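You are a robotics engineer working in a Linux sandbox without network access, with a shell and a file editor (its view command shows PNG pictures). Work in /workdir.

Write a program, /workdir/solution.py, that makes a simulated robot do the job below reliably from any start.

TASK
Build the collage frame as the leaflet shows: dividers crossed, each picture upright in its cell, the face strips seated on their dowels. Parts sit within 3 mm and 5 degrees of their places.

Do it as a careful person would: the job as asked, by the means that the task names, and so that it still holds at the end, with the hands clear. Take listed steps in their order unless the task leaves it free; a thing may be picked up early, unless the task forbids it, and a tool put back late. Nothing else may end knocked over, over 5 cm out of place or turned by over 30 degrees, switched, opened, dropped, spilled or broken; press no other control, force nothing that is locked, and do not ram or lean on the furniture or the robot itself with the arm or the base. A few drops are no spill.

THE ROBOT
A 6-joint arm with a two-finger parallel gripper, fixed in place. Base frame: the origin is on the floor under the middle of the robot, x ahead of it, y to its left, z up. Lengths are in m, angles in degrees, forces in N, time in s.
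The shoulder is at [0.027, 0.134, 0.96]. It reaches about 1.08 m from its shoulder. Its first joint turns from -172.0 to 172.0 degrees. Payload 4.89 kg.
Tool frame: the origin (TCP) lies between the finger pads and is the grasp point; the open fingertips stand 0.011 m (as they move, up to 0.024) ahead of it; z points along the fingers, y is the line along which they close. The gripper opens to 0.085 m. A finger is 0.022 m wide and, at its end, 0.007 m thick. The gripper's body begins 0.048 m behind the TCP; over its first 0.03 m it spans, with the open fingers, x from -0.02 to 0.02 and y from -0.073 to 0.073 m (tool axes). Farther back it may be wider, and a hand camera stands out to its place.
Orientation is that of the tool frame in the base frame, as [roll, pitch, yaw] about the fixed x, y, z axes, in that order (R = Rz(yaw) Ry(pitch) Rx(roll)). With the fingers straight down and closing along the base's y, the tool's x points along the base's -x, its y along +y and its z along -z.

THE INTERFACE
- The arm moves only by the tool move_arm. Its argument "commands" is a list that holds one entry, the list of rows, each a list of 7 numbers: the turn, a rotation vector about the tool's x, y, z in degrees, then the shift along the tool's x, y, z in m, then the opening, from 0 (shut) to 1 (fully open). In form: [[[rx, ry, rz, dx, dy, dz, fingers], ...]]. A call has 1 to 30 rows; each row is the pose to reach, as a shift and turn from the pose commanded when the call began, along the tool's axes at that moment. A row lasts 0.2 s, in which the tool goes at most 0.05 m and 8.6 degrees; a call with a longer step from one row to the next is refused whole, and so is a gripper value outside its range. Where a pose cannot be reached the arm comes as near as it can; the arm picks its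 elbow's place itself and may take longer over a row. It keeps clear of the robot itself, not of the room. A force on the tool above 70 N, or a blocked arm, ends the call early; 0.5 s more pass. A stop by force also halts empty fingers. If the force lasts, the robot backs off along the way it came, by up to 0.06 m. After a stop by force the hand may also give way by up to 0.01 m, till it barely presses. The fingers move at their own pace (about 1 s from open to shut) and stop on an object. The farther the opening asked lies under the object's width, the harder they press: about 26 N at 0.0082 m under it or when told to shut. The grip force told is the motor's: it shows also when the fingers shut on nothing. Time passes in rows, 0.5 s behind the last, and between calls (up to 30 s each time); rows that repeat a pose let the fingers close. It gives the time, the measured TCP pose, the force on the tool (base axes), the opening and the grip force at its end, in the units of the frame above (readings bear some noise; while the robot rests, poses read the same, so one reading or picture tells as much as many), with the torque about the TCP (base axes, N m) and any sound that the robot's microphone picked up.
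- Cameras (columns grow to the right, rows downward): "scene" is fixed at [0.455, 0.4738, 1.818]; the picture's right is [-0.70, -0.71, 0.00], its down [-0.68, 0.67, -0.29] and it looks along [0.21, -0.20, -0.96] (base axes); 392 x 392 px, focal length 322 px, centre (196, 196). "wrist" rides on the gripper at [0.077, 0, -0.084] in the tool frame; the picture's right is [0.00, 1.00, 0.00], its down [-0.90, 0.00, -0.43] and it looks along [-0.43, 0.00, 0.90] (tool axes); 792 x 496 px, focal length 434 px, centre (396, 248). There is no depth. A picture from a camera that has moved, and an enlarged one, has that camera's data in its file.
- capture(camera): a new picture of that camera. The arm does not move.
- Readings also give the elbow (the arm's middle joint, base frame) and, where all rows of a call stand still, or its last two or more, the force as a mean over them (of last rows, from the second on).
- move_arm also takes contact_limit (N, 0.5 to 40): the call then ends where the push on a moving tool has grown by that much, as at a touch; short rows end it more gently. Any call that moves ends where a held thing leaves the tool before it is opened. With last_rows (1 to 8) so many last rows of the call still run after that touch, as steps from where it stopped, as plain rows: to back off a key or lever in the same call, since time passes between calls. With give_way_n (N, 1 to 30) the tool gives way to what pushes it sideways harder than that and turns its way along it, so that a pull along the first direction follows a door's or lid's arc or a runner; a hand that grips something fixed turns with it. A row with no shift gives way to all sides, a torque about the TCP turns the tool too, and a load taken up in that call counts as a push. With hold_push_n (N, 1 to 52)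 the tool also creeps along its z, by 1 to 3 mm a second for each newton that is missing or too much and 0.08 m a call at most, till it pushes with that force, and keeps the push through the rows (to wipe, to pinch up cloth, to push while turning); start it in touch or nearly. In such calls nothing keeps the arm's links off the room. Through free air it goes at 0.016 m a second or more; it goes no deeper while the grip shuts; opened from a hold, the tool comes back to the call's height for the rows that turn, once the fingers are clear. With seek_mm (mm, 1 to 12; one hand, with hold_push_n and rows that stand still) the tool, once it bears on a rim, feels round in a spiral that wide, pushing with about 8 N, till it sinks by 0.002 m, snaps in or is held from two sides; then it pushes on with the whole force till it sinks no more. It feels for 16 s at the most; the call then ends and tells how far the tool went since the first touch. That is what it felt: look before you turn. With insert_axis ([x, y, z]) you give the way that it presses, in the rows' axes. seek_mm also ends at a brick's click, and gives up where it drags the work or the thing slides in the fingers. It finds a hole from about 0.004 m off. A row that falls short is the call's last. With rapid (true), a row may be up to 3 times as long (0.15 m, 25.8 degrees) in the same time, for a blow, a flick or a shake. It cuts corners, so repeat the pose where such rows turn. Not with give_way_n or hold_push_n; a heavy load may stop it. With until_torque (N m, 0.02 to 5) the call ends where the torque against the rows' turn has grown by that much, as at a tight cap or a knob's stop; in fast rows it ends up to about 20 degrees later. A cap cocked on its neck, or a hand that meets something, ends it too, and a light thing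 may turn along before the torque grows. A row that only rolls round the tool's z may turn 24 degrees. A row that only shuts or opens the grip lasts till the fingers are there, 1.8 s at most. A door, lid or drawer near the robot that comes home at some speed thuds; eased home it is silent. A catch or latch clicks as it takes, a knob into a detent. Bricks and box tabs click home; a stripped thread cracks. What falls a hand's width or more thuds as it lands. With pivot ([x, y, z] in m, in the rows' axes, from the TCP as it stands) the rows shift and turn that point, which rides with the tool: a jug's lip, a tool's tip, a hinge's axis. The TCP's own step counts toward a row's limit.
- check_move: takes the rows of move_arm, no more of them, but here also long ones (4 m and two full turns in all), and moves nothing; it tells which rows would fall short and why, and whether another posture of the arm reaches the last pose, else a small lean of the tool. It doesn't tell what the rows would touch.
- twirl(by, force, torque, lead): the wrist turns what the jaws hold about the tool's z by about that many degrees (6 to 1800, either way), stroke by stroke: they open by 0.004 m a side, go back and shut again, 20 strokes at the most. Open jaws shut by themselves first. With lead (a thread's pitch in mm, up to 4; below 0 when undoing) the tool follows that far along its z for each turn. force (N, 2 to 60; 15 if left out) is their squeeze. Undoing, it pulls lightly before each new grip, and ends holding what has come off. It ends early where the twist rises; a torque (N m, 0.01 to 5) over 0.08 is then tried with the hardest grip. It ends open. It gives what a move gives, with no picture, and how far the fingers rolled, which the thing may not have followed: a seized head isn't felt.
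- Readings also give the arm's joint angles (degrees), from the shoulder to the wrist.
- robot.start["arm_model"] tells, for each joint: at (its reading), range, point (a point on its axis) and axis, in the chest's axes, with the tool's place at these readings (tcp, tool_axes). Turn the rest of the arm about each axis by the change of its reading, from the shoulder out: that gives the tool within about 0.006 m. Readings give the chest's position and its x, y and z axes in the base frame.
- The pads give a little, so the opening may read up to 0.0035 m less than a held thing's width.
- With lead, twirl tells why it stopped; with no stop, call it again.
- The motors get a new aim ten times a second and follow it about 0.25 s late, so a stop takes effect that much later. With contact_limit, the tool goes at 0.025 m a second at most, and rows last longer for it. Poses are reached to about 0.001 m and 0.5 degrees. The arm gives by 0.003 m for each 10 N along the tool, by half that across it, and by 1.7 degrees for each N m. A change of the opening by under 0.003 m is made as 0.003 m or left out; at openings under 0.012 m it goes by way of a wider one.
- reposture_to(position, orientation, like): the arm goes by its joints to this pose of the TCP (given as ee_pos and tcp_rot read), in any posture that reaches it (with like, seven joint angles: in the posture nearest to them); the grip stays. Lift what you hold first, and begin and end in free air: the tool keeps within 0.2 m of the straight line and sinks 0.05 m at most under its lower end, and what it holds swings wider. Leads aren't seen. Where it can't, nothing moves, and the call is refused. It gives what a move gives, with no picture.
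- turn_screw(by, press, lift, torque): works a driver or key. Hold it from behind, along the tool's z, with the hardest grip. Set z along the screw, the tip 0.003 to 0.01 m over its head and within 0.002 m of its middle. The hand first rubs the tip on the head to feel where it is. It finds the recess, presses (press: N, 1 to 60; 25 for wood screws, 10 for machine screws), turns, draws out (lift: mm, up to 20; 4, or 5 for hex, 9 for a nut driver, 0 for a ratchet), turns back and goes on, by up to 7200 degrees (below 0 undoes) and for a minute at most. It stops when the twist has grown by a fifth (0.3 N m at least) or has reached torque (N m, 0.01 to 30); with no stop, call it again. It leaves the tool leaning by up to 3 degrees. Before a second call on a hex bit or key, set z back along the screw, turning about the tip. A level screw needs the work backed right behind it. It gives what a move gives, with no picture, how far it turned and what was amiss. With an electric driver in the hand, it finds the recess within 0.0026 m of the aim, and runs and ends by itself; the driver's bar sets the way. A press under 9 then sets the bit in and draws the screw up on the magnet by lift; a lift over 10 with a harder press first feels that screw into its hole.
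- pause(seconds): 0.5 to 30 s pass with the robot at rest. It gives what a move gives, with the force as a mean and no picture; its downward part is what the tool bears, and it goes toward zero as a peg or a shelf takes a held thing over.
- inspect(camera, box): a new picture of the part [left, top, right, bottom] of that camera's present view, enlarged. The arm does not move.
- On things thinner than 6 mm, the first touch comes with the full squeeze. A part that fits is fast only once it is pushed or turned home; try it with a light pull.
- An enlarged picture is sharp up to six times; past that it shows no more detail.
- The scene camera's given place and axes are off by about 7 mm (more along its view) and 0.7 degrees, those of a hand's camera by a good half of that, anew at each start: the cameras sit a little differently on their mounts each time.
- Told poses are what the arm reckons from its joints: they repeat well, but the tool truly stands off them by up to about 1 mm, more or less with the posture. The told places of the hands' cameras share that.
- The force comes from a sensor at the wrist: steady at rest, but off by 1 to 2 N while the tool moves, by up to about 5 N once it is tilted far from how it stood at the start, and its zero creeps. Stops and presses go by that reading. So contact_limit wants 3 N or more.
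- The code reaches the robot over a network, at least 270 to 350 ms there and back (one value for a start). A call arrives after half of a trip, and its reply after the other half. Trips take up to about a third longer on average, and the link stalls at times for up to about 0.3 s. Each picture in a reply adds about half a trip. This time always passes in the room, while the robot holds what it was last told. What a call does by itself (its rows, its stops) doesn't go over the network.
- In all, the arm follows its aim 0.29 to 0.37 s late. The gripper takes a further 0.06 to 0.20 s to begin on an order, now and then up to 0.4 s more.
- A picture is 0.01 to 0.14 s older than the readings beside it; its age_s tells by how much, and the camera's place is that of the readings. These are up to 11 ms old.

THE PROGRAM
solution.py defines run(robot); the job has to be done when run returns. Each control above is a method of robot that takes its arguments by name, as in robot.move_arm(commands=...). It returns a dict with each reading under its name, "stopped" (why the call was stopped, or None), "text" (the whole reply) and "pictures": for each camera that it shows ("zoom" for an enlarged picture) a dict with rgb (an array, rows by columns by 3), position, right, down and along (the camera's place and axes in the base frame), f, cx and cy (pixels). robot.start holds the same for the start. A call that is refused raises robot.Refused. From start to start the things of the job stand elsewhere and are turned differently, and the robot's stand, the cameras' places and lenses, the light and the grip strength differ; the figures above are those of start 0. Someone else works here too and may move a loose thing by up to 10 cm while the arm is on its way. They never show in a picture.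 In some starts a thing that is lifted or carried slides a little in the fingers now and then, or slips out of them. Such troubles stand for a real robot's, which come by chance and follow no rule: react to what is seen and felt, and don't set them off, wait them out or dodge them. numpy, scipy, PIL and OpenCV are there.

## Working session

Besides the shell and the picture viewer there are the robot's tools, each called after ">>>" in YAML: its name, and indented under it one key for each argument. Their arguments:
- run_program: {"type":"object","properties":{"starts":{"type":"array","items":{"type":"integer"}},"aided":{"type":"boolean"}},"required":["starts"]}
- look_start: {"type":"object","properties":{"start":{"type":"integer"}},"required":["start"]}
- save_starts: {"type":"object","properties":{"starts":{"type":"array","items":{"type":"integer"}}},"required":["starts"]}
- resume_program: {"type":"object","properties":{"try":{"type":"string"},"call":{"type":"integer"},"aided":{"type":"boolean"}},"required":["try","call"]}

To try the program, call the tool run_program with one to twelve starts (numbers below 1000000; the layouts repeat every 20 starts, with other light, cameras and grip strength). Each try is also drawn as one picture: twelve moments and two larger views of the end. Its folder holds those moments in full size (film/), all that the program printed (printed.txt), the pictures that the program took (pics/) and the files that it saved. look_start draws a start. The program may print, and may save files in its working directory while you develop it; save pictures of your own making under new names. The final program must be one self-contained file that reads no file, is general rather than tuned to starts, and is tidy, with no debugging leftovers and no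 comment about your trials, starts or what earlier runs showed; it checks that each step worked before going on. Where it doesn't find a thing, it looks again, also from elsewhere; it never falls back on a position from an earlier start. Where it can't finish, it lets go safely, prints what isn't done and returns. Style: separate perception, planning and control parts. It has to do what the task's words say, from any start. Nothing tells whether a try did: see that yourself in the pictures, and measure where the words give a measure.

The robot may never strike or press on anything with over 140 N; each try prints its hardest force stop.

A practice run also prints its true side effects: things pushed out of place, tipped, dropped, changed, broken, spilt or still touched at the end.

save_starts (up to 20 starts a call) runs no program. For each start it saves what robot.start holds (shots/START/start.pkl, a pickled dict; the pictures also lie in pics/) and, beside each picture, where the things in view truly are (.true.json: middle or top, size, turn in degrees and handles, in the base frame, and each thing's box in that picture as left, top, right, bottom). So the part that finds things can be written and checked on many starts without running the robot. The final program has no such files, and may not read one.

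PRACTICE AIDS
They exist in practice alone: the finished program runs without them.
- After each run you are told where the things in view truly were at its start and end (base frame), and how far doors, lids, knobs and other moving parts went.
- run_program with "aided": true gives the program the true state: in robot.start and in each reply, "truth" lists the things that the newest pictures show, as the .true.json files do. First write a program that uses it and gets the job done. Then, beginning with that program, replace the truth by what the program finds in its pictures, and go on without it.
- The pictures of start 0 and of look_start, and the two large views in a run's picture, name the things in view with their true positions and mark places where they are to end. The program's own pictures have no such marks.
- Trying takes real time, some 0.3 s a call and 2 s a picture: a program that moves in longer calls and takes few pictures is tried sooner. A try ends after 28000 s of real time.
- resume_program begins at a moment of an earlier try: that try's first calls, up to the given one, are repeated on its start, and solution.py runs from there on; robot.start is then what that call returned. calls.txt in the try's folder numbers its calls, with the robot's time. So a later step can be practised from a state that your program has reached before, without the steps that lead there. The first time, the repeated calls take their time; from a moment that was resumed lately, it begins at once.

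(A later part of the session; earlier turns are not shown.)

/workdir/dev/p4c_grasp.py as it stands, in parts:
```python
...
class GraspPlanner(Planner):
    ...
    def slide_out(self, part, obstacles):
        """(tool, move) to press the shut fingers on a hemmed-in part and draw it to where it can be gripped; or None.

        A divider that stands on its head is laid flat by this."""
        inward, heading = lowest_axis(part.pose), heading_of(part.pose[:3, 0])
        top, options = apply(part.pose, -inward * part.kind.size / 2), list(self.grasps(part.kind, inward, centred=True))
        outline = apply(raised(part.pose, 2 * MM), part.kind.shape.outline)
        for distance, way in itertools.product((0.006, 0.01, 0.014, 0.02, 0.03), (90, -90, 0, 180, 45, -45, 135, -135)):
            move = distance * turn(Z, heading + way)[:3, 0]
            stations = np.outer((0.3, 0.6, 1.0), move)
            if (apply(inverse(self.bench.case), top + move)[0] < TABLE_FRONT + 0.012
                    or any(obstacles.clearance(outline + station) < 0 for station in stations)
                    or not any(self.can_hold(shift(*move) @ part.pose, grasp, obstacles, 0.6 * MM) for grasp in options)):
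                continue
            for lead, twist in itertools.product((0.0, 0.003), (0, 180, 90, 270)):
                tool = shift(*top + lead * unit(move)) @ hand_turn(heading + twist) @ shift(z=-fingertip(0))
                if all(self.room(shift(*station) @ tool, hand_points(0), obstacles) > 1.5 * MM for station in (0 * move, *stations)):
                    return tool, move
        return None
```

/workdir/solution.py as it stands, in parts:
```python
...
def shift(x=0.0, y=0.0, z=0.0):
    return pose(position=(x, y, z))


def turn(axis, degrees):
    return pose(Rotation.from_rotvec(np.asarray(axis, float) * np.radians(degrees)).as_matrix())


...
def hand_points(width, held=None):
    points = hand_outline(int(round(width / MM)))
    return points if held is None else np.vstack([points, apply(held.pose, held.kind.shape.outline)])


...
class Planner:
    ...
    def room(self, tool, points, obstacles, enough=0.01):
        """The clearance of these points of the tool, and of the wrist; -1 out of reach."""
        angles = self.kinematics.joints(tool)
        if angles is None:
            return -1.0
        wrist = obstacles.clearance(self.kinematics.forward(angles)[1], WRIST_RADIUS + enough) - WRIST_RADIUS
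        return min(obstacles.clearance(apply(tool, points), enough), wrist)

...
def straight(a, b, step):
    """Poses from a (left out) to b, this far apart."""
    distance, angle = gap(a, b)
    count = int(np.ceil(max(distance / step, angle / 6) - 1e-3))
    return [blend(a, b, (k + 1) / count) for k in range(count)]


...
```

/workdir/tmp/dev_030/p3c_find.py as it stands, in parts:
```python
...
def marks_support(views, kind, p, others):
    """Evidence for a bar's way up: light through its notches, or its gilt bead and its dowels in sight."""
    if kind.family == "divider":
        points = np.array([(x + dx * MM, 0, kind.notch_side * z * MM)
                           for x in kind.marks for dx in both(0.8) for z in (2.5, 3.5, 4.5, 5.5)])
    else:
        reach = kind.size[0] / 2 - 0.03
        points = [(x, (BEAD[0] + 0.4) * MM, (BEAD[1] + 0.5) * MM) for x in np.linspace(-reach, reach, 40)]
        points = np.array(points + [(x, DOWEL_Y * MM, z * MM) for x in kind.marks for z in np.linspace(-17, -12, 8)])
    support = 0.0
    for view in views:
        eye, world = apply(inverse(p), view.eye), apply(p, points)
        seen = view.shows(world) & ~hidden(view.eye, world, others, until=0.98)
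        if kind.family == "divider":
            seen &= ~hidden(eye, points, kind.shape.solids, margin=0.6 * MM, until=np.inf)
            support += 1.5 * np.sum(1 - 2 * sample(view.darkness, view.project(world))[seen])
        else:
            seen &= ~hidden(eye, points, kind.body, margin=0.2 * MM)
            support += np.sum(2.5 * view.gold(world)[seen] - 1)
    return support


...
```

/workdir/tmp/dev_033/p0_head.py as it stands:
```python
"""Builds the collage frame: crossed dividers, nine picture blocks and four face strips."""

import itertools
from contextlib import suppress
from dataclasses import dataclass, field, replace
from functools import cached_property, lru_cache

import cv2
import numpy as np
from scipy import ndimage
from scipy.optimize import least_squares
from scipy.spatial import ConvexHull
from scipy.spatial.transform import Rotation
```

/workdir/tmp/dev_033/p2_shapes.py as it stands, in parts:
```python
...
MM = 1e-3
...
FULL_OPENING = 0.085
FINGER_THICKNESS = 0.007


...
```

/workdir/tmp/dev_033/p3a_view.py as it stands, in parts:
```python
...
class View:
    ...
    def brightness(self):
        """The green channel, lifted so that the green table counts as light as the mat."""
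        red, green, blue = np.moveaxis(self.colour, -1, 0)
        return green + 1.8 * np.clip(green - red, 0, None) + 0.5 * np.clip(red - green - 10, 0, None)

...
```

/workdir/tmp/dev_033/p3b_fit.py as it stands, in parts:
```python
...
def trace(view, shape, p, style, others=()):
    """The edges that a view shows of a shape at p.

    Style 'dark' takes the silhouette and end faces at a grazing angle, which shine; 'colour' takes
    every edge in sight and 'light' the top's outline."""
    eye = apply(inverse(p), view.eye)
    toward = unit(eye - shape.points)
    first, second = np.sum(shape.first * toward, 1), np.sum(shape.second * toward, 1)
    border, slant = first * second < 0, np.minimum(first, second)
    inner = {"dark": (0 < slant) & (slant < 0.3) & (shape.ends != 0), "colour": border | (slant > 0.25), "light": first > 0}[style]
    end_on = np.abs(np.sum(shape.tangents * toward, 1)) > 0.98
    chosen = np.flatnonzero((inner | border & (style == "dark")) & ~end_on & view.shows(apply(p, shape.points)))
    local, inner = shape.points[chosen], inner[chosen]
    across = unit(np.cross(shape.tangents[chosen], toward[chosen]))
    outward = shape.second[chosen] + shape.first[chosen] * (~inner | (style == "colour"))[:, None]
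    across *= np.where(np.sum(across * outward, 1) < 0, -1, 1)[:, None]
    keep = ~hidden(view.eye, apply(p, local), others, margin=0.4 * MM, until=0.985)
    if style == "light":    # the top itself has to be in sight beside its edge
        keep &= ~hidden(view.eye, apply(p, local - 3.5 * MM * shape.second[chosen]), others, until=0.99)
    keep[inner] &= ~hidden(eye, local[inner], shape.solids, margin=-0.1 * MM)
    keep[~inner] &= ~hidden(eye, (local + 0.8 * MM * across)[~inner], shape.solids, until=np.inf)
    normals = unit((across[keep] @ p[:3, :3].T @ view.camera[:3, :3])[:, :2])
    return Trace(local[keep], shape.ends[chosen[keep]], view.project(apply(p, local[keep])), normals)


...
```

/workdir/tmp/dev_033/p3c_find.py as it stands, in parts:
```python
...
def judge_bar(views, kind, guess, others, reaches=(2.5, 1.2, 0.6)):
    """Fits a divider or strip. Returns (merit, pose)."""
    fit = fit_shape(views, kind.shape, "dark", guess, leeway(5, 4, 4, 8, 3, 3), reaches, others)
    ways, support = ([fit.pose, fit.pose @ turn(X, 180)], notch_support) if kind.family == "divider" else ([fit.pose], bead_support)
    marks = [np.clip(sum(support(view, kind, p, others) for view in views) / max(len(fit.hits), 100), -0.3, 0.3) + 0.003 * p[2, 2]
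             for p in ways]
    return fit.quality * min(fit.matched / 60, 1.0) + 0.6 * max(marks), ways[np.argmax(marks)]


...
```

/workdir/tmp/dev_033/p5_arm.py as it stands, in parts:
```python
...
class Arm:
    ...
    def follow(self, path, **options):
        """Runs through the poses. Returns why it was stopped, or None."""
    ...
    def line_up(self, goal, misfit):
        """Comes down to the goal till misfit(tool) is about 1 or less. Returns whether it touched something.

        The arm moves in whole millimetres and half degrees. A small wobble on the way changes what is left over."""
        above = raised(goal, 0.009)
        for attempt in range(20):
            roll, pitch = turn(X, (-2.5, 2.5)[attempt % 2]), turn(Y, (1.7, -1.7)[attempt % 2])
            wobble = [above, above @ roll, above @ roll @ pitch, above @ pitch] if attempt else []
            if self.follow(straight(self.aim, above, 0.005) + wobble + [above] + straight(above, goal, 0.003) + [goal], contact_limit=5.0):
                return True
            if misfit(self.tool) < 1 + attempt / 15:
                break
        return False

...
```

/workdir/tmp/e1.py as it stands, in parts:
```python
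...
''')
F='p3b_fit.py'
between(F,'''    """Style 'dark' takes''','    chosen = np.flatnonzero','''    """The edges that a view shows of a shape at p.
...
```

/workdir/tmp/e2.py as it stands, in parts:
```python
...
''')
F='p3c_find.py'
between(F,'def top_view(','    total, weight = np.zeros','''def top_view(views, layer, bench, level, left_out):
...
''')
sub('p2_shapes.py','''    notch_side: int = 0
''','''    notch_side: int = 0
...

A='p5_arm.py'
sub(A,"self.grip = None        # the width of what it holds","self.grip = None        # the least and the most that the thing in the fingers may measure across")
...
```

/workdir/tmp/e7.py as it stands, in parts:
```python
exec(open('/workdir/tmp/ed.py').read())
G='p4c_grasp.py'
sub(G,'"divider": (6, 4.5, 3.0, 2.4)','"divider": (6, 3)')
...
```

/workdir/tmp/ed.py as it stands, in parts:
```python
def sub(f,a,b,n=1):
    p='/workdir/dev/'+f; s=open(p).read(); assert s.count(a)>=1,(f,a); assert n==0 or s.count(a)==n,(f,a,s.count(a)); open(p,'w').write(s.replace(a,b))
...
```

```bash
cd /workdir; cat > tmp/tidy.py <<'EOF'
exec(open('/workdir/tmp/ed.py').read())
sub('p2_shapes.py','FINGER_THICKNESS = 0.007\n','')
sub('p3a_view.py','''        red, green, blue = np.moveaxis(self.colour, -1, 0)
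        return green + 1.8''','''        red, green, _ = np.moveaxis(self.colour, -1, 0)
        return green + 1.8''')
sub('p3b_fit.py','''    inner = {"dark": (0 < slant) & (slant < 0.3) & (shape.ends != 0), "colour": border | (slant > 0.25), "light": first > 0}[style]
''','''    grazing_end = (0 < slant) & (slant < 0.3) & (shape.ends != 0)
    inner = {"dark": grazing_end, "colour": border | (slant > 0.25), "light": first > 0}[style]
''')
sub('p3c_find.py','''    ways, support = ([fit.pose, fit.pose @ turn(X, 180)], notch_support) if kind.family == "divider" else ([fit.pose], bead_support)
    marks = [np.clip(sum(support(view, kind, p, others) for view in views) / max(len(fit.hits), 100), -0.3, 0.3) + 0.003 * p[2, 2]
             for p in ways]
''','''    if kind.family == "divider":
        ways, support = [fit.pose, fit.pose @ turn(X, 180)], notch_support
    else:
        ways, support = [fit.pose], bead_support
    evidence = [sum(support(view, kind, p, others) for view in views) / max(len(fit.hits), 100) for p in ways]
    marks = [np.clip(share, -0.3, 0.3) + 0.003 * p[2, 2] for share, p in zip(evidence, ways)]
''')
sub('p4c_grasp.py','''                if all(self.room(shift(*station) @ tool, hand_points(0), obstacles) > 1.5 * MM for station in (0 * move, *stations)):
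''','''                path = [tool] + [shift(*station) @ tool for station in stations]
                if all(self.room(p, hand_points(0), obstacles) > 1.5 * MM for p in path):
''')
sub('p5_arm.py','''            if self.follow(straight(self.aim, above, 0.005) + wobble + [above] + straight(above, goal, 0.003) + [goal], contact_limit=5.0):
''','''            path = straight(self.aim, above, 0.005) + wobble + [above] + straight(above, goal, 0.003) + [goal]
            if self.follow(path, contact_limit=5.0):
''')
sub('p0_head.py','''"""Builds the collage frame: crossed dividers, nine picture blocks and four face strips."""''','''"""Builds the collage frame: crossed dividers, nine picture blocks and four face strips.

Perception  finds the case by its dowel holes, calibrates the hand camera on them, and finds
            and tracks the parts by fitting the edges of their shapes to the pictures.
Planning    chooses viewpoints, grasps and routes that keep hand and load clear of the bench,
            and ways to turn over a part that does not lie upright.
Control     follows the leaflet's steps. Each part is measured where it lies, again in the
            fingers, lowered in under a force limit, and then checked in its seat.
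"""''')
EOF
python3 tmp/tidy.py
cat > dev/build.py <<'EOF'
#!/usr/bin/env python3
import glob,sys
src='\n\n\n'.join(open(f).read().strip() for f in sorted(glob.glob('/workdir/dev/p[0-9]*.py')))+'\n'
for extra in sys.argv[1:]: src+='\n\n'+open('/workdir/dev/'+extra).read()
open('/workdir/solution.py','w').write(src); compile(src,'solution.py','exec'); print(len(src.splitlines()),'lines')
EOF
python3 dev/build.py; awk '{ if (length>m) m=length } END {print m}' solution.py; awk 'length>120' solution.py | wc -l; python3 -m pyflakes solution.py 2>&1 | head; OMP_NUM_THREADS=1 python3 -c "import solution; print('ok')"; grep -n "open(\|truth\|pickle\|imwrite\|start [0-9]" solution.py | head
```

```text
2124 lines
130
44
python3.13: No module named pyflakes
ok
```

```bash
cd /workdir; cp solution.py tmp/solution_final_a.py; rm -rf tmp/dev_034; cp -r dev tmp/dev_034
```

```text
(no output)
```

>>> run_program:
  starts: [200,203,208,211,212,216,219]

```text
start 200: the program ran to its end; ended at 1412 s after 658 calls; force stops 0; side effects: none; picture: runs/034_start200/film.png
truly, at the start (base frame, m): long divider middle [0.575, 0.218, 0.756], turned -90.0 degrees; long divider middle [0.52, 0.299, 0.756], turned -110.0 degrees; short divider middle [0.532, 0.587, 0.756], turned 85.0 degrees; short divider middle [0.679, 0.645, 0.756], turned -2.0 degrees; picture block middle [0.672, -0.2, 0.758], turned -75.0 degrees; picture block middle [0.526, 0.05, 0.758], turned 19.0 degrees; picture block middle [0.585, -0.112, 0.758], turned 75.0 degrees; picture block middle [0.775, 0.046, 0.758], turned 178.0 degrees; picture block middle [0.583, -0.22, 0.756], turned -117.0 degrees; picture block middle [0.859, -0.155, 0.755], turned 178.0 degrees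; picture block middle [0.746, -0.067, 0.758], turned -113.0 degrees; picture block middle [0.653, 0.01, 0.758], turned -49.0 degrees; picture block middle [0.854, -0.041, 0.756], turned -139.0 degrees; long face strip middle [0.715, 0.406, 0.764], turned 0.0 degrees; short face strip middle [0.715, 0.474, 0.764], turned 0.0 degrees; long face strip middle [0.715, 0.61, 0.764], turned 0.0 degrees
truly, at the end (base frame, m): long divider middle [0.69, 0.218, 0.762], turned -90.0 degrees; long divider middle [0.739, 0.218, 0.762], turned 90.0 degrees; short divider middle [0.715, 0.188, 0.762], turned 0.0 degrees; short divider middle [0.714, 0.249, 0.762], turned 0.0 degrees; picture block middle [0.764, 0.28, 0.764], turned -90.0 degrees; picture block middle [0.764, 0.219, 0.764], turned -90.0 degrees; picture block middle [0.764, 0.157, 0.764], turned -90.0 degrees; picture block middle [0.715, 0.28, 0.764], turned -90.0 degrees; picture block middle [0.715, 0.219, 0.764], turned -90.0 degrees; picture block middle [0.714, 0.157, 0.764], turned -90.0 degrees; picture block middle [0.664, 0.28, 0.764], turned -90.0 degrees; picture block middle [0.665, 0.218, 0.764], turned -89.0 degrees; picture block middle [0.665, 0.158, 0.764], turned -90.0 degrees; long face strip middle [0.801, 0.219, 0.773], turned 90.0 degrees; short face strip middle [0.714, 0.324, 0.773], turned -180.0 degrees; long face strip middle [0.627, 0.218, 0.773], turned -90.0 degrees
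long divider: the part slipped out of the fingers
green picture: the part slipped out of the fingers
red picture: the part slipped out of the fingers
purple picture: the part slipped out of the fingers
The frame is built.

start 203: the program ran to its end; ended at 1319 s after 589 calls; force stops 0; side effects: none; picture: runs/034_start203/film.png
truly, at the start (base frame, m): long divider middle [0.475, 0.068, 0.756], turned -90.0 degrees; long divider middle [0.435, 0.068, 0.756], turned -90.0 degrees; short divider middle [0.465, 0.348, 0.756], turned -90.0 degrees; short divider middle [0.434, 0.453, 0.756], turned -95.0 degrees; picture block middle [0.739, -0.23, 0.758], turned 68.0 degrees; picture block middle [0.728, -0.132, 0.758], turned -66.0 degrees; picture block middle [0.468, -0.07, 0.758], turned -11.0 degrees; picture block middle [0.621, -0.306, 0.758], turned -171.0 degrees; picture block middle [0.408, -0.147, 0.756], turned 173.0 degrees; picture block middle [0.553, -0.105, 0.758], turned 102.0 degrees; picture block middle [0.708, -0.316, 0.758], turned 36.0 degrees; picture block middle [0.406, -0.279, 0.756], turned -173.0 degrees; picture block middle [0.58, -0.217, 0.758], turned -90.0 degrees; long face strip middle [0.615, 0.256, 0.764], turned 0.0 degrees; short face strip middle [0.615, 0.324, 0.764], turned 0.0 degrees; long face strip middle [0.669, 0.522, 0.755], turned 177.0 degrees
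truly, at the end (base frame, m): long divider middle [0.591, 0.068, 0.762], turned -90.0 degrees; long divider middle [0.64, 0.068, 0.762], turned -90.0 degrees; short divider middle [0.615, 0.099, 0.762], turned -180.0 degrees; short divider middle [0.615, 0.037, 0.762], turned 180.0 degrees; picture block middle [0.665, 0.129, 0.764], turned -90.0 degrees; picture block middle [0.665, 0.068, 0.764], turned -90.0 degrees; picture block middle [0.664, 0.007, 0.764], turned -90.0 degrees; picture block middle [0.615, 0.129, 0.764], turned -89.0 degrees; picture block middle [0.615, 0.068, 0.764], turned -89.0 degrees; picture block middle [0.616, 0.007, 0.764], turned -90.0 degrees; picture block middle [0.566, 0.13, 0.764], turned -89.0 degrees; picture block middle [0.566, 0.068, 0.764], turned -90.0 degrees; picture block middle [0.566, 0.007, 0.764], turned -90.0 degrees; long face strip middle [0.702, 0.068, 0.773], turned 90.0 degrees; short face strip middle [0.615, 0.173, 0.773], turned -180.0 degrees; long face strip middle [0.528, 0.068, 0.773], turned -90.0 degrees
teal picture: the part slipped out of the fingers
The frame is built.

start 208: the program ran to its end; ended at 1226 s after 539 calls; force stops 0; side effects: none; picture: runs/034_start208/film.png
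truly, at the start (base frame, m): long divider middle [0.675, 0.118, 0.756], turned -90.0 degrees; long divider middle [0.635, 0.118, 0.756], turned -90.0 degrees; short divider middle [0.665, 0.398, 0.756], turned -90.0 degrees; short divider middle [0.619, 0.346, 0.756], turned 76.0 degrees; picture block middle [0.6, -0.241, 0.754], turned 94.0 degrees; picture block middle [0.619, -0.077, 0.758], turned 57.0 degrees; picture block middle [0.69, -0.167, 0.758], turned -90.0 degrees; picture block middle [0.831, -0.285, 0.758], turned 140.0 degrees; picture block middle [0.69, -0.262, 0.758], turned -90.0 degrees; picture block middle [0.95, -0.195, 0.757], turned 76.0 degrees; picture block middle [0.786, -0.167, 0.758], turned 125.0 degrees; picture block middle [0.804, -0.075, 0.758], turned -21.0 degrees; picture block middle [0.905, -0.094, 0.758], turned 19.0 degrees; long face strip middle [0.815, 0.306, 0.764], turned 0.0 degrees; short face strip middle [0.815, 0.374, 0.764], turned 0.0 degrees; long face strip middle [0.815, 0.51, 0.764], turned 0.0 degrees
truly, at the end (base frame, m): long divider middle [0.791, 0.119, 0.762], turned -90.0 degrees; long divider middle [0.84, 0.118, 0.762], turned -90.0 degrees; short divider middle [0.815, 0.088, 0.762], turned 180.0 degrees; short divider middle [0.815, 0.149, 0.762], turned 0.0 degrees; picture block middle [0.864, 0.179, 0.764], turned -90.0 degrees; picture block middle [0.865, 0.118, 0.764], turned -90.0 degrees; picture block middle [0.864, 0.057, 0.764], turned -90.0 degrees; picture block middle [0.815, 0.18, 0.764], turned -90.0 degrees; picture block middle [0.816, 0.118, 0.764], turned -90.0 degrees; picture block middle [0.816, 0.057, 0.764], turned -90.0 degrees; picture block middle [0.766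, 0.18, 0.764], turned -90.0 degrees; picture block middle [0.766, 0.119, 0.764], turned -90.0 degrees; picture block middle [0.765, 0.057, 0.764], turned -89.0 degrees; long face strip middle [0.902, 0.118, 0.773], turned 90.0 degrees; short face strip middle [0.815, 0.223, 0.773], turned 180.0 degrees; long face strip middle [0.728, 0.118, 0.773], turned -90.0 degrees
long divider: the part slipped out of the fingers
The frame is built.

start 211: the program ran to its end; ended at 1297 s after 574 calls; force stops 0; side effects: none; picture: runs/034_start211/film.png
truly, at the start (base frame, m): long divider middle [0.758, 0.362, 0.756], turned -175.0 degrees; long divider middle [0.56, 0.314, 0.756], turned 91.0 degrees; short divider middle [0.565, 0.498, 0.756], turned -90.0 degrees; short divider middle [0.53, 0.498, 0.756], turned -90.0 degrees; picture block middle [0.86, -0.106, 0.755], turned -11.0 degrees; picture block middle [0.765, -0.095, 0.758], turned -64.0 degrees; picture block middle [0.535, -0.227, 0.755], turned 102.0 degrees; picture block middle [0.765, -0.202, 0.758], turned 45.0 degrees; picture block middle [0.656, -0.224, 0.755], turned -4.0 degrees; picture block middle [0.601, -0.08, 0.758], turned -2.0 degrees; picture block middle [0.685, 0.019, 0.758], turned -168.0 degrees; picture block middle [0.506, 0.061, 0.756], turned 179.0 degrees; picture block middle [0.518, -0.016, 0.758], turned -143.0 degrees; long face strip middle [0.715, 0.406, 0.764], turned 0.0 degrees; short face strip middle [0.715, 0.474, 0.764], turned 0.0 degrees; long face strip middle [0.681, 0.691, 0.753], turned 0.0 degrees
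truly, at the end (base frame, m): long divider middle [0.69, 0.217, 0.762], turned 90.0 degrees; long divider middle [0.739, 0.217, 0.762], turned -90.0 degrees; short divider middle [0.715, 0.248, 0.762], turned 180.0 degrees; short divider middle [0.715, 0.187, 0.762], turned 180.0 degrees; picture block middle [0.764, 0.279, 0.764], turned -90.0 degrees; picture block middle [0.763, 0.218, 0.764], turned -90.0 degrees; picture block middle [0.764, 0.156, 0.764], turned -90.0 degrees; picture block middle [0.715, 0.278, 0.764], turned -90.0 degrees; picture block middle [0.714, 0.218, 0.764], turned -90.0 degrees; picture block middle [0.715, 0.156, 0.764], turned -90.0 degrees; picture block middle [0.666, 0.279, 0.764], turned -90.0 degrees; picture block middle [0.665, 0.218, 0.764], turned -90.0 degrees; picture block middle [0.665, 0.155, 0.764], turned -90.0 degrees; long face strip middle [0.802, 0.217, 0.773], turned 90.0 degrees; short face strip middle [0.714, 0.112, 0.773], turned 0.0 degrees; long face strip middle [0.628, 0.218, 0.773], turned -90.0 degrees
The frame is built.

start 212: the program ran to its end; ended at 1421 s after 607 calls; force stops 0; side effects: none; picture: runs/034_start212/film.png
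truly, at the start (base frame, m): long divider middle [0.525, 0.168, 0.756], turned -90.0 degrees; long divider middle [0.485, 0.168, 0.756], turned -90.0 degrees; short divider middle [0.687, 0.61, 0.742], turned -178.0 degrees; short divider middle [0.48, 0.448, 0.756], turned -90.0 degrees; picture block middle [0.63, -0.212, 0.758], turned -90.0 degrees; picture block middle [0.802, -0.105, 0.756], turned -117.0 degrees; picture block middle [0.609, -0.124, 0.758], turned 110.0 degrees; picture block middle [0.741, -0.001, 0.758], turned -64.0 degrees; picture block middle [0.506, -0.2, 0.758], turned 86.0 degrees; picture block middle [0.63, -0.022, 0.758], turned -90.0 degrees; picture block middle [0.453, -0.038, 0.755], turned -103.0 degrees; picture block middle [0.556, -0.023, 0.758], turned 145.0 degrees; picture block middle [0.699, -0.145, 0.758], turned -175.0 degrees; long face strip middle [0.665, 0.356, 0.764], turned 0.0 degrees; short face strip middle [0.665, 0.424, 0.764], turned 0.0 degrees; long face strip middle [0.665, 0.56, 0.764], turned 0.0 degrees
truly, at the end (base frame, m): long divider middle [0.641, 0.168, 0.762], turned -90.0 degrees; long divider middle [0.69, 0.168, 0.762], turned -90.0 degrees; short divider middle [0.666, 0.199, 0.762], turned -180.0 degrees; short divider middle [0.665, 0.137, 0.762], turned 180.0 degrees; picture block middle [0.715, 0.23, 0.764], turned -90.0 degrees; picture block middle [0.715, 0.168, 0.764], turned -90.0 degrees; picture block middle [0.715, 0.107, 0.764], turned -90.0 degrees; picture block middle [0.666, 0.23, 0.764], turned -90.0 degrees; picture block middle [0.665, 0.169, 0.764], turned -90.0 degrees; picture block middle [0.666, 0.107, 0.764], turned -90.0 degrees; picture block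 middle [0.616, 0.23, 0.764], turned -90.0 degrees; picture block middle [0.616, 0.168, 0.764], turned -90.0 degrees; picture block middle [0.616, 0.107, 0.764], turned -89.0 degrees; long face strip middle [0.753, 0.168, 0.773], turned 90.0 degrees; short face strip middle [0.665, 0.063, 0.773], turned 0.0 degrees; long face strip middle [0.578, 0.168, 0.773], turned -90.0 degrees
purple picture: the part slipped out of the fingers
The frame is built.

start 216: the program ran to its end; ended at 1251 s after 570 calls; force stops 0; side effects: none; picture: runs/034_start216/film.png
truly, at the start (base frame, m): long divider middle [0.575, 0.218, 0.756], turned -90.0 degrees; long divider middle [0.494, 0.256, 0.746], turned 77.0 degrees; short divider middle [0.565, 0.498, 0.756], turned -90.0 degrees; short divider middle [0.5, 0.435, 0.748], turned 70.0 degrees; picture block middle [0.6, -0.08, 0.758], turned -31.0 degrees; picture block middle [0.82, 0.02, 0.758], turned -3.0 degrees; picture block middle [0.857, -0.058, 0.756], turned -123.0 degrees; picture block middle [0.7, -0.218, 0.757], turned 109.0 degrees; picture block middle [0.508, -0.034, 0.756], turned -62.0 degrees; picture block middle [0.735, 0.052, 0.758], turned -166.0 degrees; picture block middle [0.686, -0.082, 0.758], turned 80.0 degrees; picture block middle [0.505, 0.068, 0.756], turned 100.0 degrees; picture block middle [0.776, -0.165, 0.758], turned -76.0 degrees; long face strip middle [0.715, 0.406, 0.764], turned 0.0 degrees; short face strip middle [0.715, 0.474, 0.764], turned 0.0 degrees; long face strip middle [0.64, 0.628, 0.764], turned 10.0 degrees
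truly, at the end (base frame, m): long divider middle [0.74, 0.218, 0.762], turned -90.0 degrees; long divider middle [0.69, 0.218, 0.762], turned 90.0 degrees; short divider middle [0.715, 0.187, 0.762], turned -180.0 degrees; short divider middle [0.715, 0.249, 0.762], turned 0.0 degrees; picture block middle [0.764, 0.279, 0.764], turned -90.0 degrees; picture block middle [0.764, 0.219, 0.764], turned -90.0 degrees; picture block middle [0.765, 0.156, 0.764], turned -91.0 degrees; picture block middle [0.715, 0.28, 0.764], turned -90.0 degrees; picture block middle [0.715, 0.219, 0.764], turned -90.0 degrees; picture block middle [0.714, 0.157, 0.764], turned -90.0 degrees; picture block middle [0.665, 0.279, 0.764], turned -90.0 degrees; picture block middle [0.666, 0.218, 0.764], turned -90.0 degrees; picture block middle [0.666, 0.157, 0.764], turned -90.0 degrees; long face strip middle [0.802, 0.218, 0.773], turned 90.0 degrees; short face strip middle [0.715, 0.113, 0.773], turned 0.0 degrees; long face strip middle [0.628, 0.218, 0.773], turned -90.0 degrees
The frame is built.

start 219: the program ran to its end; ended at 1175 s after 522 calls; force stops 0; side effects: none; picture: runs/034_start219/film.png
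truly, at the start (base frame, m): long divider middle [0.542, 0.075, 0.756], turned 94.0 degrees; long divider middle [0.485, 0.118, 0.756], turned -90.0 degrees; short divider middle [0.515, 0.398, 0.756], turned -90.0 degrees; short divider middle [0.48, 0.398, 0.756], turned -90.0 degrees; picture block middle [0.777, -0.321, 0.756], turned -142.0 degrees; picture block middle [0.536, -0.094, 0.758], turned 154.0 degrees; picture block middle [0.719, -0.052, 0.758], turned 159.0 degrees; picture block middle [0.806, -0.225, 0.755], turned 86.0 degrees; picture block middle [0.515, -0.321, 0.756], turned 5.0 degrees; picture block middle [0.469, -0.248, 0.758], turned 13.0 degrees; picture block middle [0.645, -0.248, 0.758], turned -149.0 degrees; picture block middle [0.64, -0.075, 0.758], turned -11.0 degrees; picture block middle [0.744, -0.145, 0.758], turned -176.0 degrees; long face strip middle [0.665, 0.306, 0.764], turned 0.0 degrees; short face strip middle [0.765, 0.381, 0.759], turned 5.0 degrees; long face strip middle [0.665, 0.51, 0.764], turned 0.0 degrees
truly, at the end (base frame, m): long divider middle [0.641, 0.118, 0.762], turned 90.0 degrees; long divider middle [0.69, 0.118, 0.762], turned -90.0 degrees; short divider middle [0.665, 0.149, 0.762], turned 180.0 degrees; short divider middle [0.665, 0.087, 0.762], turned -180.0 degrees; picture block middle [0.715, 0.179, 0.764], turned -90.0 degrees; picture block middle [0.714, 0.118, 0.764], turned -90.0 degrees; picture block middle [0.715, 0.057, 0.764], turned -90.0 degrees; picture block middle [0.666, 0.18, 0.764], turned -90.0 degrees; picture block middle [0.666, 0.117, 0.764], turned -90.0 degrees; picture block middle [0.666, 0.056, 0.764], turned -90.0 degrees; picture block middle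 [0.617, 0.179, 0.764], turned -90.0 degrees; picture block middle [0.617, 0.118, 0.764], turned -90.0 degrees; picture block middle [0.617, 0.057, 0.764], turned -90.0 degrees; long face strip middle [0.752, 0.118, 0.773], turned 90.0 degrees; short face strip middle [0.665, 0.223, 0.773], turned -180.0 degrees; long face strip middle [0.578, 0.118, 0.773], turned -90.0 degrees
purple picture: the purple picture has moved
The frame is built.
```

```bash
cd /workdir; ls runs/034_start200 runs/034_start200/film; ls runs/034_start200/pics | tail -4; cat runs/034_start200/printed.txt | tail -5
```

```text
runs/034_start200:
calls.txt
film
film.png
pics
printed.txt
solution.py

runs/034_start200/film:
00_0s.png
01_42s.png
02_110s.png
03_162s.png
04_228s.png
05_320s.png
06_499s.png
07_687s.png
08_897s.png
09_1052s.png
10_1229s.png
11_1412s.png
708_wrist.json
708_wrist.png
710_wrist.json
710_wrist.png
long divider: the part slipped out of the fingers
green picture: the part slipped out of the fingers
red picture: the part slipped out of the fingers
purple picture: the part slipped out of the fingers
The frame is built.
```

View /workdir/runs/034_start200/film.png

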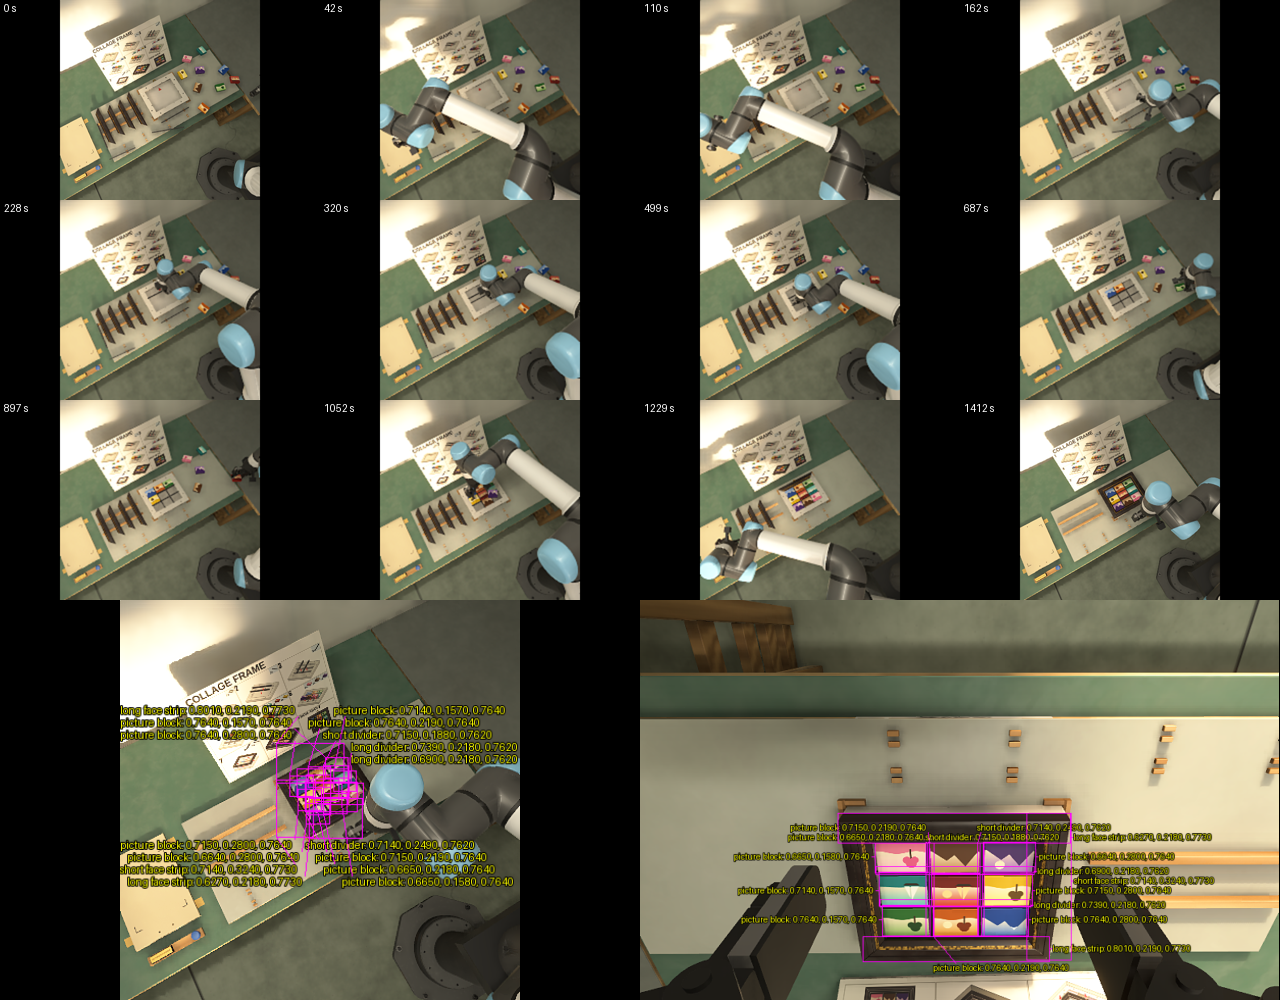

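>>> run_program:
  starts: [221,225,230,233,235,238,242]

```text
start 221: the program ran to its end; ended at 1512 s after 640 calls; force stops 0; side effects: none; picture: runs/035_start221/film.png
truly, at the start (base frame, m): long divider middle [0.757, 0.074, 0.756], turned 0.0 degrees; long divider middle [0.635, 0.218, 0.756], turned -90.0 degrees; short divider middle [0.665, 0.498, 0.756], turned -90.0 degrees; short divider middle [0.63, 0.498, 0.756], turned -90.0 degrees; picture block middle [0.706, -0.069, 0.758], turned 122.0 degrees; picture block middle [0.919, 0.029, 0.758], turned 177.0 degrees; picture block middle [0.616, -0.014, 0.758], turned -149.0 degrees; picture block middle [0.953, -0.188, 0.756], turned 23.0 degrees; picture block middle [0.701, -0.216, 0.757], turned -105.0 degrees; picture block middle [0.838, -0.011, 0.758], turned -84.0 degrees; picture block middle [0.902, -0.067, 0.758], turned -94.0 degrees; picture block middle [0.607, -0.156, 0.756], turned 78.0 degrees; picture block middle [0.812, -0.087, 0.758], turned 148.0 degrees; long face strip middle [0.815, 0.406, 0.764], turned 0.0 degrees; short face strip middle [0.815, 0.474, 0.764], turned 0.0 degrees; long face strip middle [0.812, 0.625, 0.764], turned 173.0 degrees
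truly, at the end (base frame, m): long divider middle [0.791, 0.218, 0.762], turned 90.0 degrees; long divider middle [0.841, 0.218, 0.762], turned -90.0 degrees; short divider middle [0.816, 0.187, 0.762], turned -180.0 degrees; short divider middle [0.816, 0.249, 0.762], turned 180.0 degrees; picture block middle [0.866, 0.279, 0.764], turned -90.0 degrees; picture block middle [0.866, 0.218, 0.764], turned -90.0 degrees; picture block middle [0.865, 0.156, 0.764], turned -90.0 degrees; picture block middle [0.815, 0.279, 0.764], turned -91.0 degrees; picture block middle [0.817, 0.218, 0.764], turned -90.0 degrees; picture block middle [0.817, 0.156, 0.764], turned -90.0 degrees; picture block middle [0.766, 0.279, 0.764], turned -89.0 degrees; picture block middle [0.766, 0.218, 0.764], turned -90.0 degrees; picture block middle [0.766, 0.157, 0.764], turned -90.0 degrees; long face strip middle [0.903, 0.218, 0.773], turned 90.0 degrees; short face strip middle [0.816, 0.113, 0.773], turned 0.0 degrees; long face strip middle [0.729, 0.217, 0.773], turned -90.0 degrees
long face strip: the long face strip did not go in
The frame is built.

start 225: the program ran to its end; ended at 1421 s after 627 calls; force stops 0; side effects: none; picture: runs/035_start225/film.png
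truly, at the start (base frame, m): long divider middle [0.625, 0.218, 0.756], turned -90.0 degrees; long divider middle [0.585, 0.218, 0.756], turned -90.0 degrees; short divider middle [0.615, 0.498, 0.756], turned -90.0 degrees; short divider middle [0.58, 0.498, 0.756], turned -90.0 degrees; picture block middle [0.719, -0.192, 0.758], turned 151.0 degrees; picture block middle [0.733, -0.078, 0.758], turned -108.0 degrees; picture block middle [0.908, -0.051, 0.756], turned -139.0 degrees; picture block middle [0.901, -0.142, 0.757], turned 35.0 degrees; picture block middle [0.609, -0.16, 0.758], turned -168.0 degrees; picture block middle [0.785, 0.012, 0.758], turned -20.0 degrees; picture block middle [0.809, -0.119, 0.758], turned 85.0 degrees; picture block middle [0.583, 0.073, 0.758], turned 103.0 degrees; picture block middle [0.625, -0.051, 0.758], turned 179.0 degrees; long face strip middle [0.765, 0.406, 0.764], turned 0.0 degrees; short face strip middle [0.765, 0.474, 0.764], turned 0.0 degrees; long face strip middle [0.744, 0.677, 0.755], turned 174.0 degrees
truly, at the end (base frame, m): long divider middle [0.741, 0.218, 0.762], turned -90.0 degrees; long divider middle [0.79, 0.218, 0.762], turned -90.0 degrees; short divider middle [0.765, 0.249, 0.762], turned 180.0 degrees; short divider middle [0.765, 0.187, 0.762], turned 180.0 degrees; picture block middle [0.814, 0.28, 0.764], turned -90.0 degrees; picture block middle [0.814, 0.219, 0.764], turned -90.0 degrees; picture block middle [0.815, 0.157, 0.764], turned -90.0 degrees; picture block middle [0.765, 0.279, 0.764], turned -90.0 degrees; picture block middle [0.766, 0.218, 0.764], turned -90.0 degrees; picture block middle [0.766, 0.157, 0.764], turned -90.0 degrees; picture block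 middle [0.717, 0.279, 0.764], turned -90.0 degrees; picture block middle [0.717, 0.219, 0.764], turned -90.0 degrees; picture block middle [0.717, 0.156, 0.764], turned -90.0 degrees; long face strip middle [0.852, 0.218, 0.773], turned 90.0 degrees; short face strip middle [0.765, 0.113, 0.773], turned 0.0 degrees; long face strip middle [0.678, 0.218, 0.773], turned -90.0 degrees
long divider: the part slipped out of the fingers
The frame is built.

start 230: the program ran to its end; ended at 1612 s after 699 calls; force stops 0; side effects: none; picture: runs/035_start230/film.png
truly, at the start (base frame, m): long divider middle [0.525, 0.168, 0.756], turned -90.0 degrees; long divider middle [0.485, 0.168, 0.756], turned -90.0 degrees; short divider middle [0.515, 0.448, 0.756], turned -90.0 degrees; short divider middle [0.552, 0.317, 0.756], turned 173.0 degrees; picture block middle [0.575, -0.278, 0.754], turned -173.0 degrees; picture block middle [0.638, -0.05, 0.758], turned -7.0 degrees; picture block middle [0.556, -0.057, 0.758], turned -154.0 degrees; picture block middle [0.642, -0.188, 0.758], turned -1.0 degrees; picture block middle [0.47, -0.265, 0.758], turned 33.0 degrees; picture block middle [0.474, 0.017, 0.758], turned 1.0 degrees; picture block middle [0.81, -0.261, 0.755], turned -32.0 degrees; picture block middle [0.775, -0.028, 0.758], turned -175.0 degrees; picture block middle [0.57, -0.188, 0.758], turned -178.0 degrees; long face strip middle [0.665, 0.356, 0.764], turned 0.0 degrees; short face strip middle [0.665, 0.424, 0.764], turned 0.0 degrees; long face strip middle [0.62, 0.602, 0.759], turned -168.0 degrees
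truly, at the end (base frame, m): long divider middle [0.641, 0.168, 0.762], turned -90.0 degrees; long divider middle [0.69, 0.168, 0.762], turned -90.0 degrees; short divider middle [0.665, 0.198, 0.762], turned -180.0 degrees; short divider middle [0.666, 0.137, 0.762], turned -180.0 degrees; picture block middle [0.716, 0.23, 0.764], turned -90.0 degrees; picture block middle [0.715, 0.168, 0.764], turned -90.0 degrees; picture block middle [0.715, 0.106, 0.764], turned -90.0 degrees; picture block middle [0.666, 0.229, 0.764], turned -90.0 degrees; picture block middle [0.666, 0.168, 0.764], turned -90.0 degrees; picture block middle [0.665, 0.106, 0.764], turned -90.0 degrees; picture block middle [0.616, 0.229, 0.764], turned -90.0 degrees; picture block middle [0.616, 0.168, 0.764], turned -90.0 degrees; picture block middle [0.616, 0.107, 0.764], turned -90.0 degrees; long face strip middle [0.753, 0.168, 0.773], turned 90.0 degrees; short face strip middle [0.666, 0.063, 0.773], turned 0.0 degrees; long face strip middle [0.578, 0.168, 0.773], turned -90.0 degrees
orange picture: the part slipped out of the fingers
teal picture: the part slipped out of the fingers
long face strip: the long face strip did not go in
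The frame is built.

start 233: the program ran to its end; ended at 1234 s after 537 calls; force stops 0; side effects: none; picture: runs/035_start233/film.png
truly, at the start (base frame, m): long divider middle [0.584, 0.171, 0.756], turned -103.0 degrees; long divider middle [0.624, -0.02, 0.756], turned 0.0 degrees; short divider middle [0.551, 0.46, 0.747], turned 89.0 degrees; short divider middle [0.58, 0.448, 0.756], turned -90.0 degrees; picture block middle [0.579, -0.169, 0.758], turned 85.0 degrees; picture block middle [0.783, -0.061, 0.758], turned 0.0 degrees; picture block middle [0.658, -0.106, 0.758], turned -36.0 degrees; picture block middle [0.889, -0.196, 0.758], turned -163.0 degrees; picture block middle [0.568, -0.249, 0.758], turned 156.0 degrees; picture block middle [0.574, -0.084, 0.758], turned 93.0 degrees; picture block middle [0.79, -0.137, 0.758], turned -146.0 degrees; picture block middle [0.901, -0.098, 0.757], turned 137.0 degrees; picture block middle [0.826, -0.271, 0.756], turned -169.0 degrees; long face strip middle [0.765, 0.356, 0.764], turned 0.0 degrees; short face strip middle [0.765, 0.424, 0.764], turned 0.0 degrees; long face strip middle [0.787, 0.579, 0.764], turned -171.0 degrees
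truly, at the end (base frame, m): long divider middle [0.741, 0.168, 0.762], turned -90.0 degrees; long divider middle [0.79, 0.169, 0.762], turned 90.0 degrees; short divider middle [0.765, 0.199, 0.762], turned 0.0 degrees; short divider middle [0.765, 0.138, 0.762], turned 180.0 degrees; picture block middle [0.814, 0.23, 0.764], turned -90.0 degrees; picture block middle [0.815, 0.168, 0.764], turned -90.0 degrees; picture block middle [0.814, 0.107, 0.764], turned -90.0 degrees; picture block middle [0.766, 0.229, 0.764], turned -90.0 degrees; picture block middle [0.765, 0.168, 0.764], turned -90.0 degrees; picture block middle [0.765, 0.106, 0.764], turned -90.0 degrees; picture block middle [0.716, 0.229, 0.764], turned -90.0 degrees; picture block middle [0.715, 0.169, 0.764], turned -90.0 degrees; picture block middle [0.716, 0.108, 0.764], turned -90.0 degrees; long face strip middle [0.678, 0.168, 0.773], turned -90.0 degrees; short face strip middle [0.765, 0.063, 0.773], turned 0.0 degrees; long face strip middle [0.852, 0.168, 0.773], turned 90.0 degrees
The frame is built.

start 235: the program ran to its end; ended at 1231 s after 552 calls; force stops 0; side effects: none; picture: runs/035_start235/film.png
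truly, at the start (base frame, m): long divider middle [0.625, 0.268, 0.756], turned -90.0 degrees; long divider middle [0.585, 0.268, 0.756], turned -90.0 degrees; short divider middle [0.615, 0.548, 0.756], turned -90.0 degrees; short divider middle [0.58, 0.548, 0.756], turned -90.0 degrees; picture block middle [0.568, -0.02, 0.758], turned 10.0 degrees; picture block middle [0.82, 0.078, 0.758], turned -90.0 degrees; picture block middle [0.731, 0.033, 0.758], turned 87.0 degrees; picture block middle [0.626, -0.171, 0.756], turned -92.0 degrees; picture block middle [0.911, 0.013, 0.755], turned -116.0 degrees; picture block middle [0.904, -0.109, 0.756], turned 92.0 degrees; picture block middle [0.803, -0.004, 0.758], turned 54.0 degrees; picture block middle [0.705, -0.147, 0.758], turned -37.0 degrees; picture block middle [0.573, 0.095, 0.758], turned -101.0 degrees; long face strip middle [0.765, 0.456, 0.764], turned 0.0 degrees; short face strip middle [0.765, 0.524, 0.764], turned 0.0 degrees; long face strip middle [0.82, 0.701, 0.756], turned -21.0 degrees
truly, at the end (base frame, m): long divider middle [0.74, 0.268, 0.762], turned -90.0 degrees; long divider middle [0.789, 0.268, 0.762], turned -90.0 degrees; short divider middle [0.764, 0.237, 0.762], turned -180.0 degrees; short divider middle [0.764, 0.298, 0.762], turned -180.0 degrees; picture block middle [0.814, 0.329, 0.764], turned -90.0 degrees; picture block middle [0.814, 0.268, 0.764], turned -90.0 degrees; picture block middle [0.814, 0.207, 0.764], turned -90.0 degrees; picture block middle [0.764, 0.329, 0.764], turned -90.0 degrees; picture block middle [0.765, 0.268, 0.764], turned -90.0 degrees; picture block middle [0.764, 0.207, 0.764], turned -90.0 degrees; picture block middle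 [0.716, 0.33, 0.764], turned -91.0 degrees; picture block middle [0.715, 0.268, 0.764], turned -90.0 degrees; picture block middle [0.715, 0.207, 0.764], turned -90.0 degrees; long face strip middle [0.851, 0.268, 0.773], turned 90.0 degrees; short face strip middle [0.764, 0.373, 0.773], turned 180.0 degrees; long face strip middle [0.677, 0.268, 0.773], turned -90.0 degrees
orange picture: the orange picture has moved
The frame is built.

start 238: the program ran to its end; ended at 1392 s after 586 calls; force stops 0; side effects: none; picture: runs/035_start238/film.png
truly, at the start (base frame, m): long divider middle [0.575, 0.218, 0.756], turned -90.0 degrees; long divider middle [0.498, 0.115, 0.742], turned 96.0 degrees; short divider middle [0.565, 0.498, 0.756], turned -90.0 degrees; short divider middle [0.521, 0.328, 0.756], turned -119.0 degrees; picture block middle [0.695, -0.177, 0.758], turned 88.0 degrees; picture block middle [0.774, 0.05, 0.758], turned -7.0 degrees; picture block middle [0.611, -0.063, 0.758], turned 62.0 degrees; picture block middle [0.857, -0.04, 0.756], turned -61.0 degrees; picture block middle [0.519, -0.178, 0.758], turned -93.0 degrees; picture block middle [0.531, -0.07, 0.758], turned -14.0 degrees; picture block middle [0.761, -0.102, 0.758], turned -173.0 degrees; picture block middle [0.627, 0.022, 0.758], turned -179.0 degrees; picture block middle [0.851, -0.149, 0.757], turned -144.0 degrees; long face strip middle [0.715, 0.406, 0.764], turned 0.0 degrees; short face strip middle [0.715, 0.474, 0.764], turned 0.0 degrees; long face strip middle [0.79, 0.664, 0.76], turned -153.0 degrees
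truly, at the end (base frame, m): long divider middle [0.74, 0.218, 0.762], turned -90.0 degrees; long divider middle [0.691, 0.218, 0.762], turned 90.0 degrees; short divider middle [0.715, 0.249, 0.762], turned -180.0 degrees; short divider middle [0.716, 0.187, 0.762], turned 180.0 degrees; picture block middle [0.765, 0.28, 0.764], turned -90.0 degrees; picture block middle [0.765, 0.217, 0.764], turned -90.0 degrees; picture block middle [0.764, 0.157, 0.764], turned -90.0 degrees; picture block middle [0.715, 0.28, 0.764], turned -90.0 degrees; picture block middle [0.715, 0.219, 0.764], turned -89.0 degrees; picture block middle [0.716, 0.157, 0.764], turned -90.0 degrees; picture block middle [0.667, 0.28, 0.764], turned -90.0 degrees; picture block middle [0.666, 0.219, 0.764], turned -90.0 degrees; picture block middle [0.667, 0.157, 0.764], turned -90.0 degrees; long face strip middle [0.802, 0.218, 0.773], turned 90.0 degrees; short face strip middle [0.715, 0.113, 0.773], turned 0.0 degrees; long face strip middle [0.628, 0.218, 0.773], turned -90.0 degrees
purple picture: the purple picture has moved
The frame is built.

start 242: the program ran to its end; ended at 1581 s after 676 calls; force stops 0; side effects: none; picture: runs/035_start242/film.png
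truly, at the start (base frame, m): long divider middle [0.577, 0.107, 0.756], turned -86.0 degrees; long divider middle [0.506, 0.105, 0.747], turned -93.0 degrees; short divider middle [0.564, 0.421, 0.756], turned 94.0 degrees; short divider middle [0.53, 0.348, 0.756], turned -90.0 degrees; picture block middle [0.681, -0.359, 0.758], turned 119.0 degrees; picture block middle [0.843, -0.215, 0.758], turned 65.0 degrees; picture block middle [0.52, -0.369, 0.757], turned 130.0 degrees; picture block middle [0.782, -0.342, 0.758], turned -79.0 degrees; picture block middle [0.578, -0.099, 0.758], turned -142.0 degrees; picture block middle [0.744, -0.179, 0.758], turned -154.0 degrees; picture block middle [0.684, -0.257, 0.758], turned 142.0 degrees; picture block middle [0.525, -0.214, 0.758], turned -3.0 degrees; picture block middle [0.523, -0.289, 0.758], turned 92.0 degrees; long face strip middle [0.715, 0.256, 0.764], turned 0.0 degrees; short face strip middle [0.763, 0.325, 0.764], turned 173.0 degrees; long face strip middle [0.715, 0.46, 0.764], turned 0.0 degrees
truly, at the end (base frame, m): long divider middle [0.741, 0.068, 0.762], turned 90.0 degrees; long divider middle [0.691, 0.068, 0.762], turned 90.0 degrees; short divider middle [0.716, 0.099, 0.762], turned 0.0 degrees; short divider middle [0.716, 0.037, 0.762], turned 180.0 degrees; picture block middle [0.765, 0.13, 0.764], turned -90.0 degrees; picture block middle [0.765, 0.068, 0.764], turned -90.0 degrees; picture block middle [0.765, 0.006, 0.764], turned -90.0 degrees; picture block middle [0.716, 0.129, 0.764], turned -90.0 degrees; picture block middle [0.715, 0.069, 0.764], turned -90.0 degrees; picture block middle [0.717, 0.006, 0.764], turned -90.0 degrees; picture block middle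 [0.666, 0.129, 0.764], turned -90.0 degrees; picture block middle [0.666, 0.068, 0.764], turned -90.0 degrees; picture block middle [0.666, 0.007, 0.764], turned -90.0 degrees; long face strip middle [0.803, 0.068, 0.773], turned 90.0 degrees; short face strip middle [0.716, 0.173, 0.773], turned 180.0 degrees; long face strip middle [0.628, 0.068, 0.773], turned -90.0 degrees
The frame is built.
```

```bash
cd /workdir; cmp solution.py tmp/solution_final_a.py && echo "solution.py is the tested file"; for d in runs/034_* runs/035_*; do cmp -s $d/solution.py solution.py && echo -n "same " ; echo "$d $(ls $d/pics | wc -l) $(grep -c slipped $d/printed.txt)"; done; ls runs/035_start221/pics | tail -6; cat runs/035_start221/pics/$(ls runs/035_start221/pics | grep json | tail -1); echo; tail -12 runs/035_start221/calls.txt | cut -c1-220
OMP_NUM_THREADS=1 python3 - <<'EOF'
import glob, cv2, numpy as np
tiles=[]
for d in sorted(glob.glob('/workdir/runs/03[45]_start*')):
    im=cv2.imread(d+'/film.png')[600:1000,640:1280]
    t=cv2.resize(im[150:400,130:510],(380,250),interpolation=cv2.INTER_AREA)
    cv2.putText(t,d.split('_start')[1],(5,22),0,0.7,(0,0,255),2)
    tiles.append(t)
while len(tiles)%4: tiles.append(np.zeros_like(tiles[0]))
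cv2.imwrite('/workdir/tmp/ends_034_035.png',np.vstack([np.hstack(tiles[i:i+4]) for i in range(0,len(tiles),4)]))
EOF
```

```text
solution.py is the tested file
same runs/034_start200 360 4
same runs/034_start203 336 1
same runs/034_start208 310 1
same runs/034_start211 320 0
same runs/034_start212 328 1
same runs/034_start216 312 0
same runs/034_start219 302 0
same runs/035_start221 332 0
same runs/035_start225 358 1
same runs/035_start230 362 2
same runs/035_start233 316 0
same runs/035_start235 310 0
same runs/035_start238 322 0
same runs/035_start242 362 0
681_wrist.json
681_wrist.png
692_wrist.json
692_wrist.png
694_wrist.json
694_wrist.png
{"position": [0.8188, 0.2092, 0.9574], "right": [-1.0, -0.0084, -0.0016], "down": [-0.0074, 0.7417, 0.6706], "along": [-0.0044, 0.6706, -0.7418], "f": 433.8, "cx": 396.0, "cy": 248.0, "age_s": 0.103}
629 1489.2 s move_arm
630 1491.2 s move_arm
631 1494.2 s move_arm
632 1497.7 s move_arm
633 1498.0 s capture
634 1500.9 s move_arm
635 1501.2 s capture
636 1503.1 s move_arm
637 1505.2 s move_arm
638 1506.4 s move_arm
639 1508.0 s move_arm
640 1511.8 s move_arm
```

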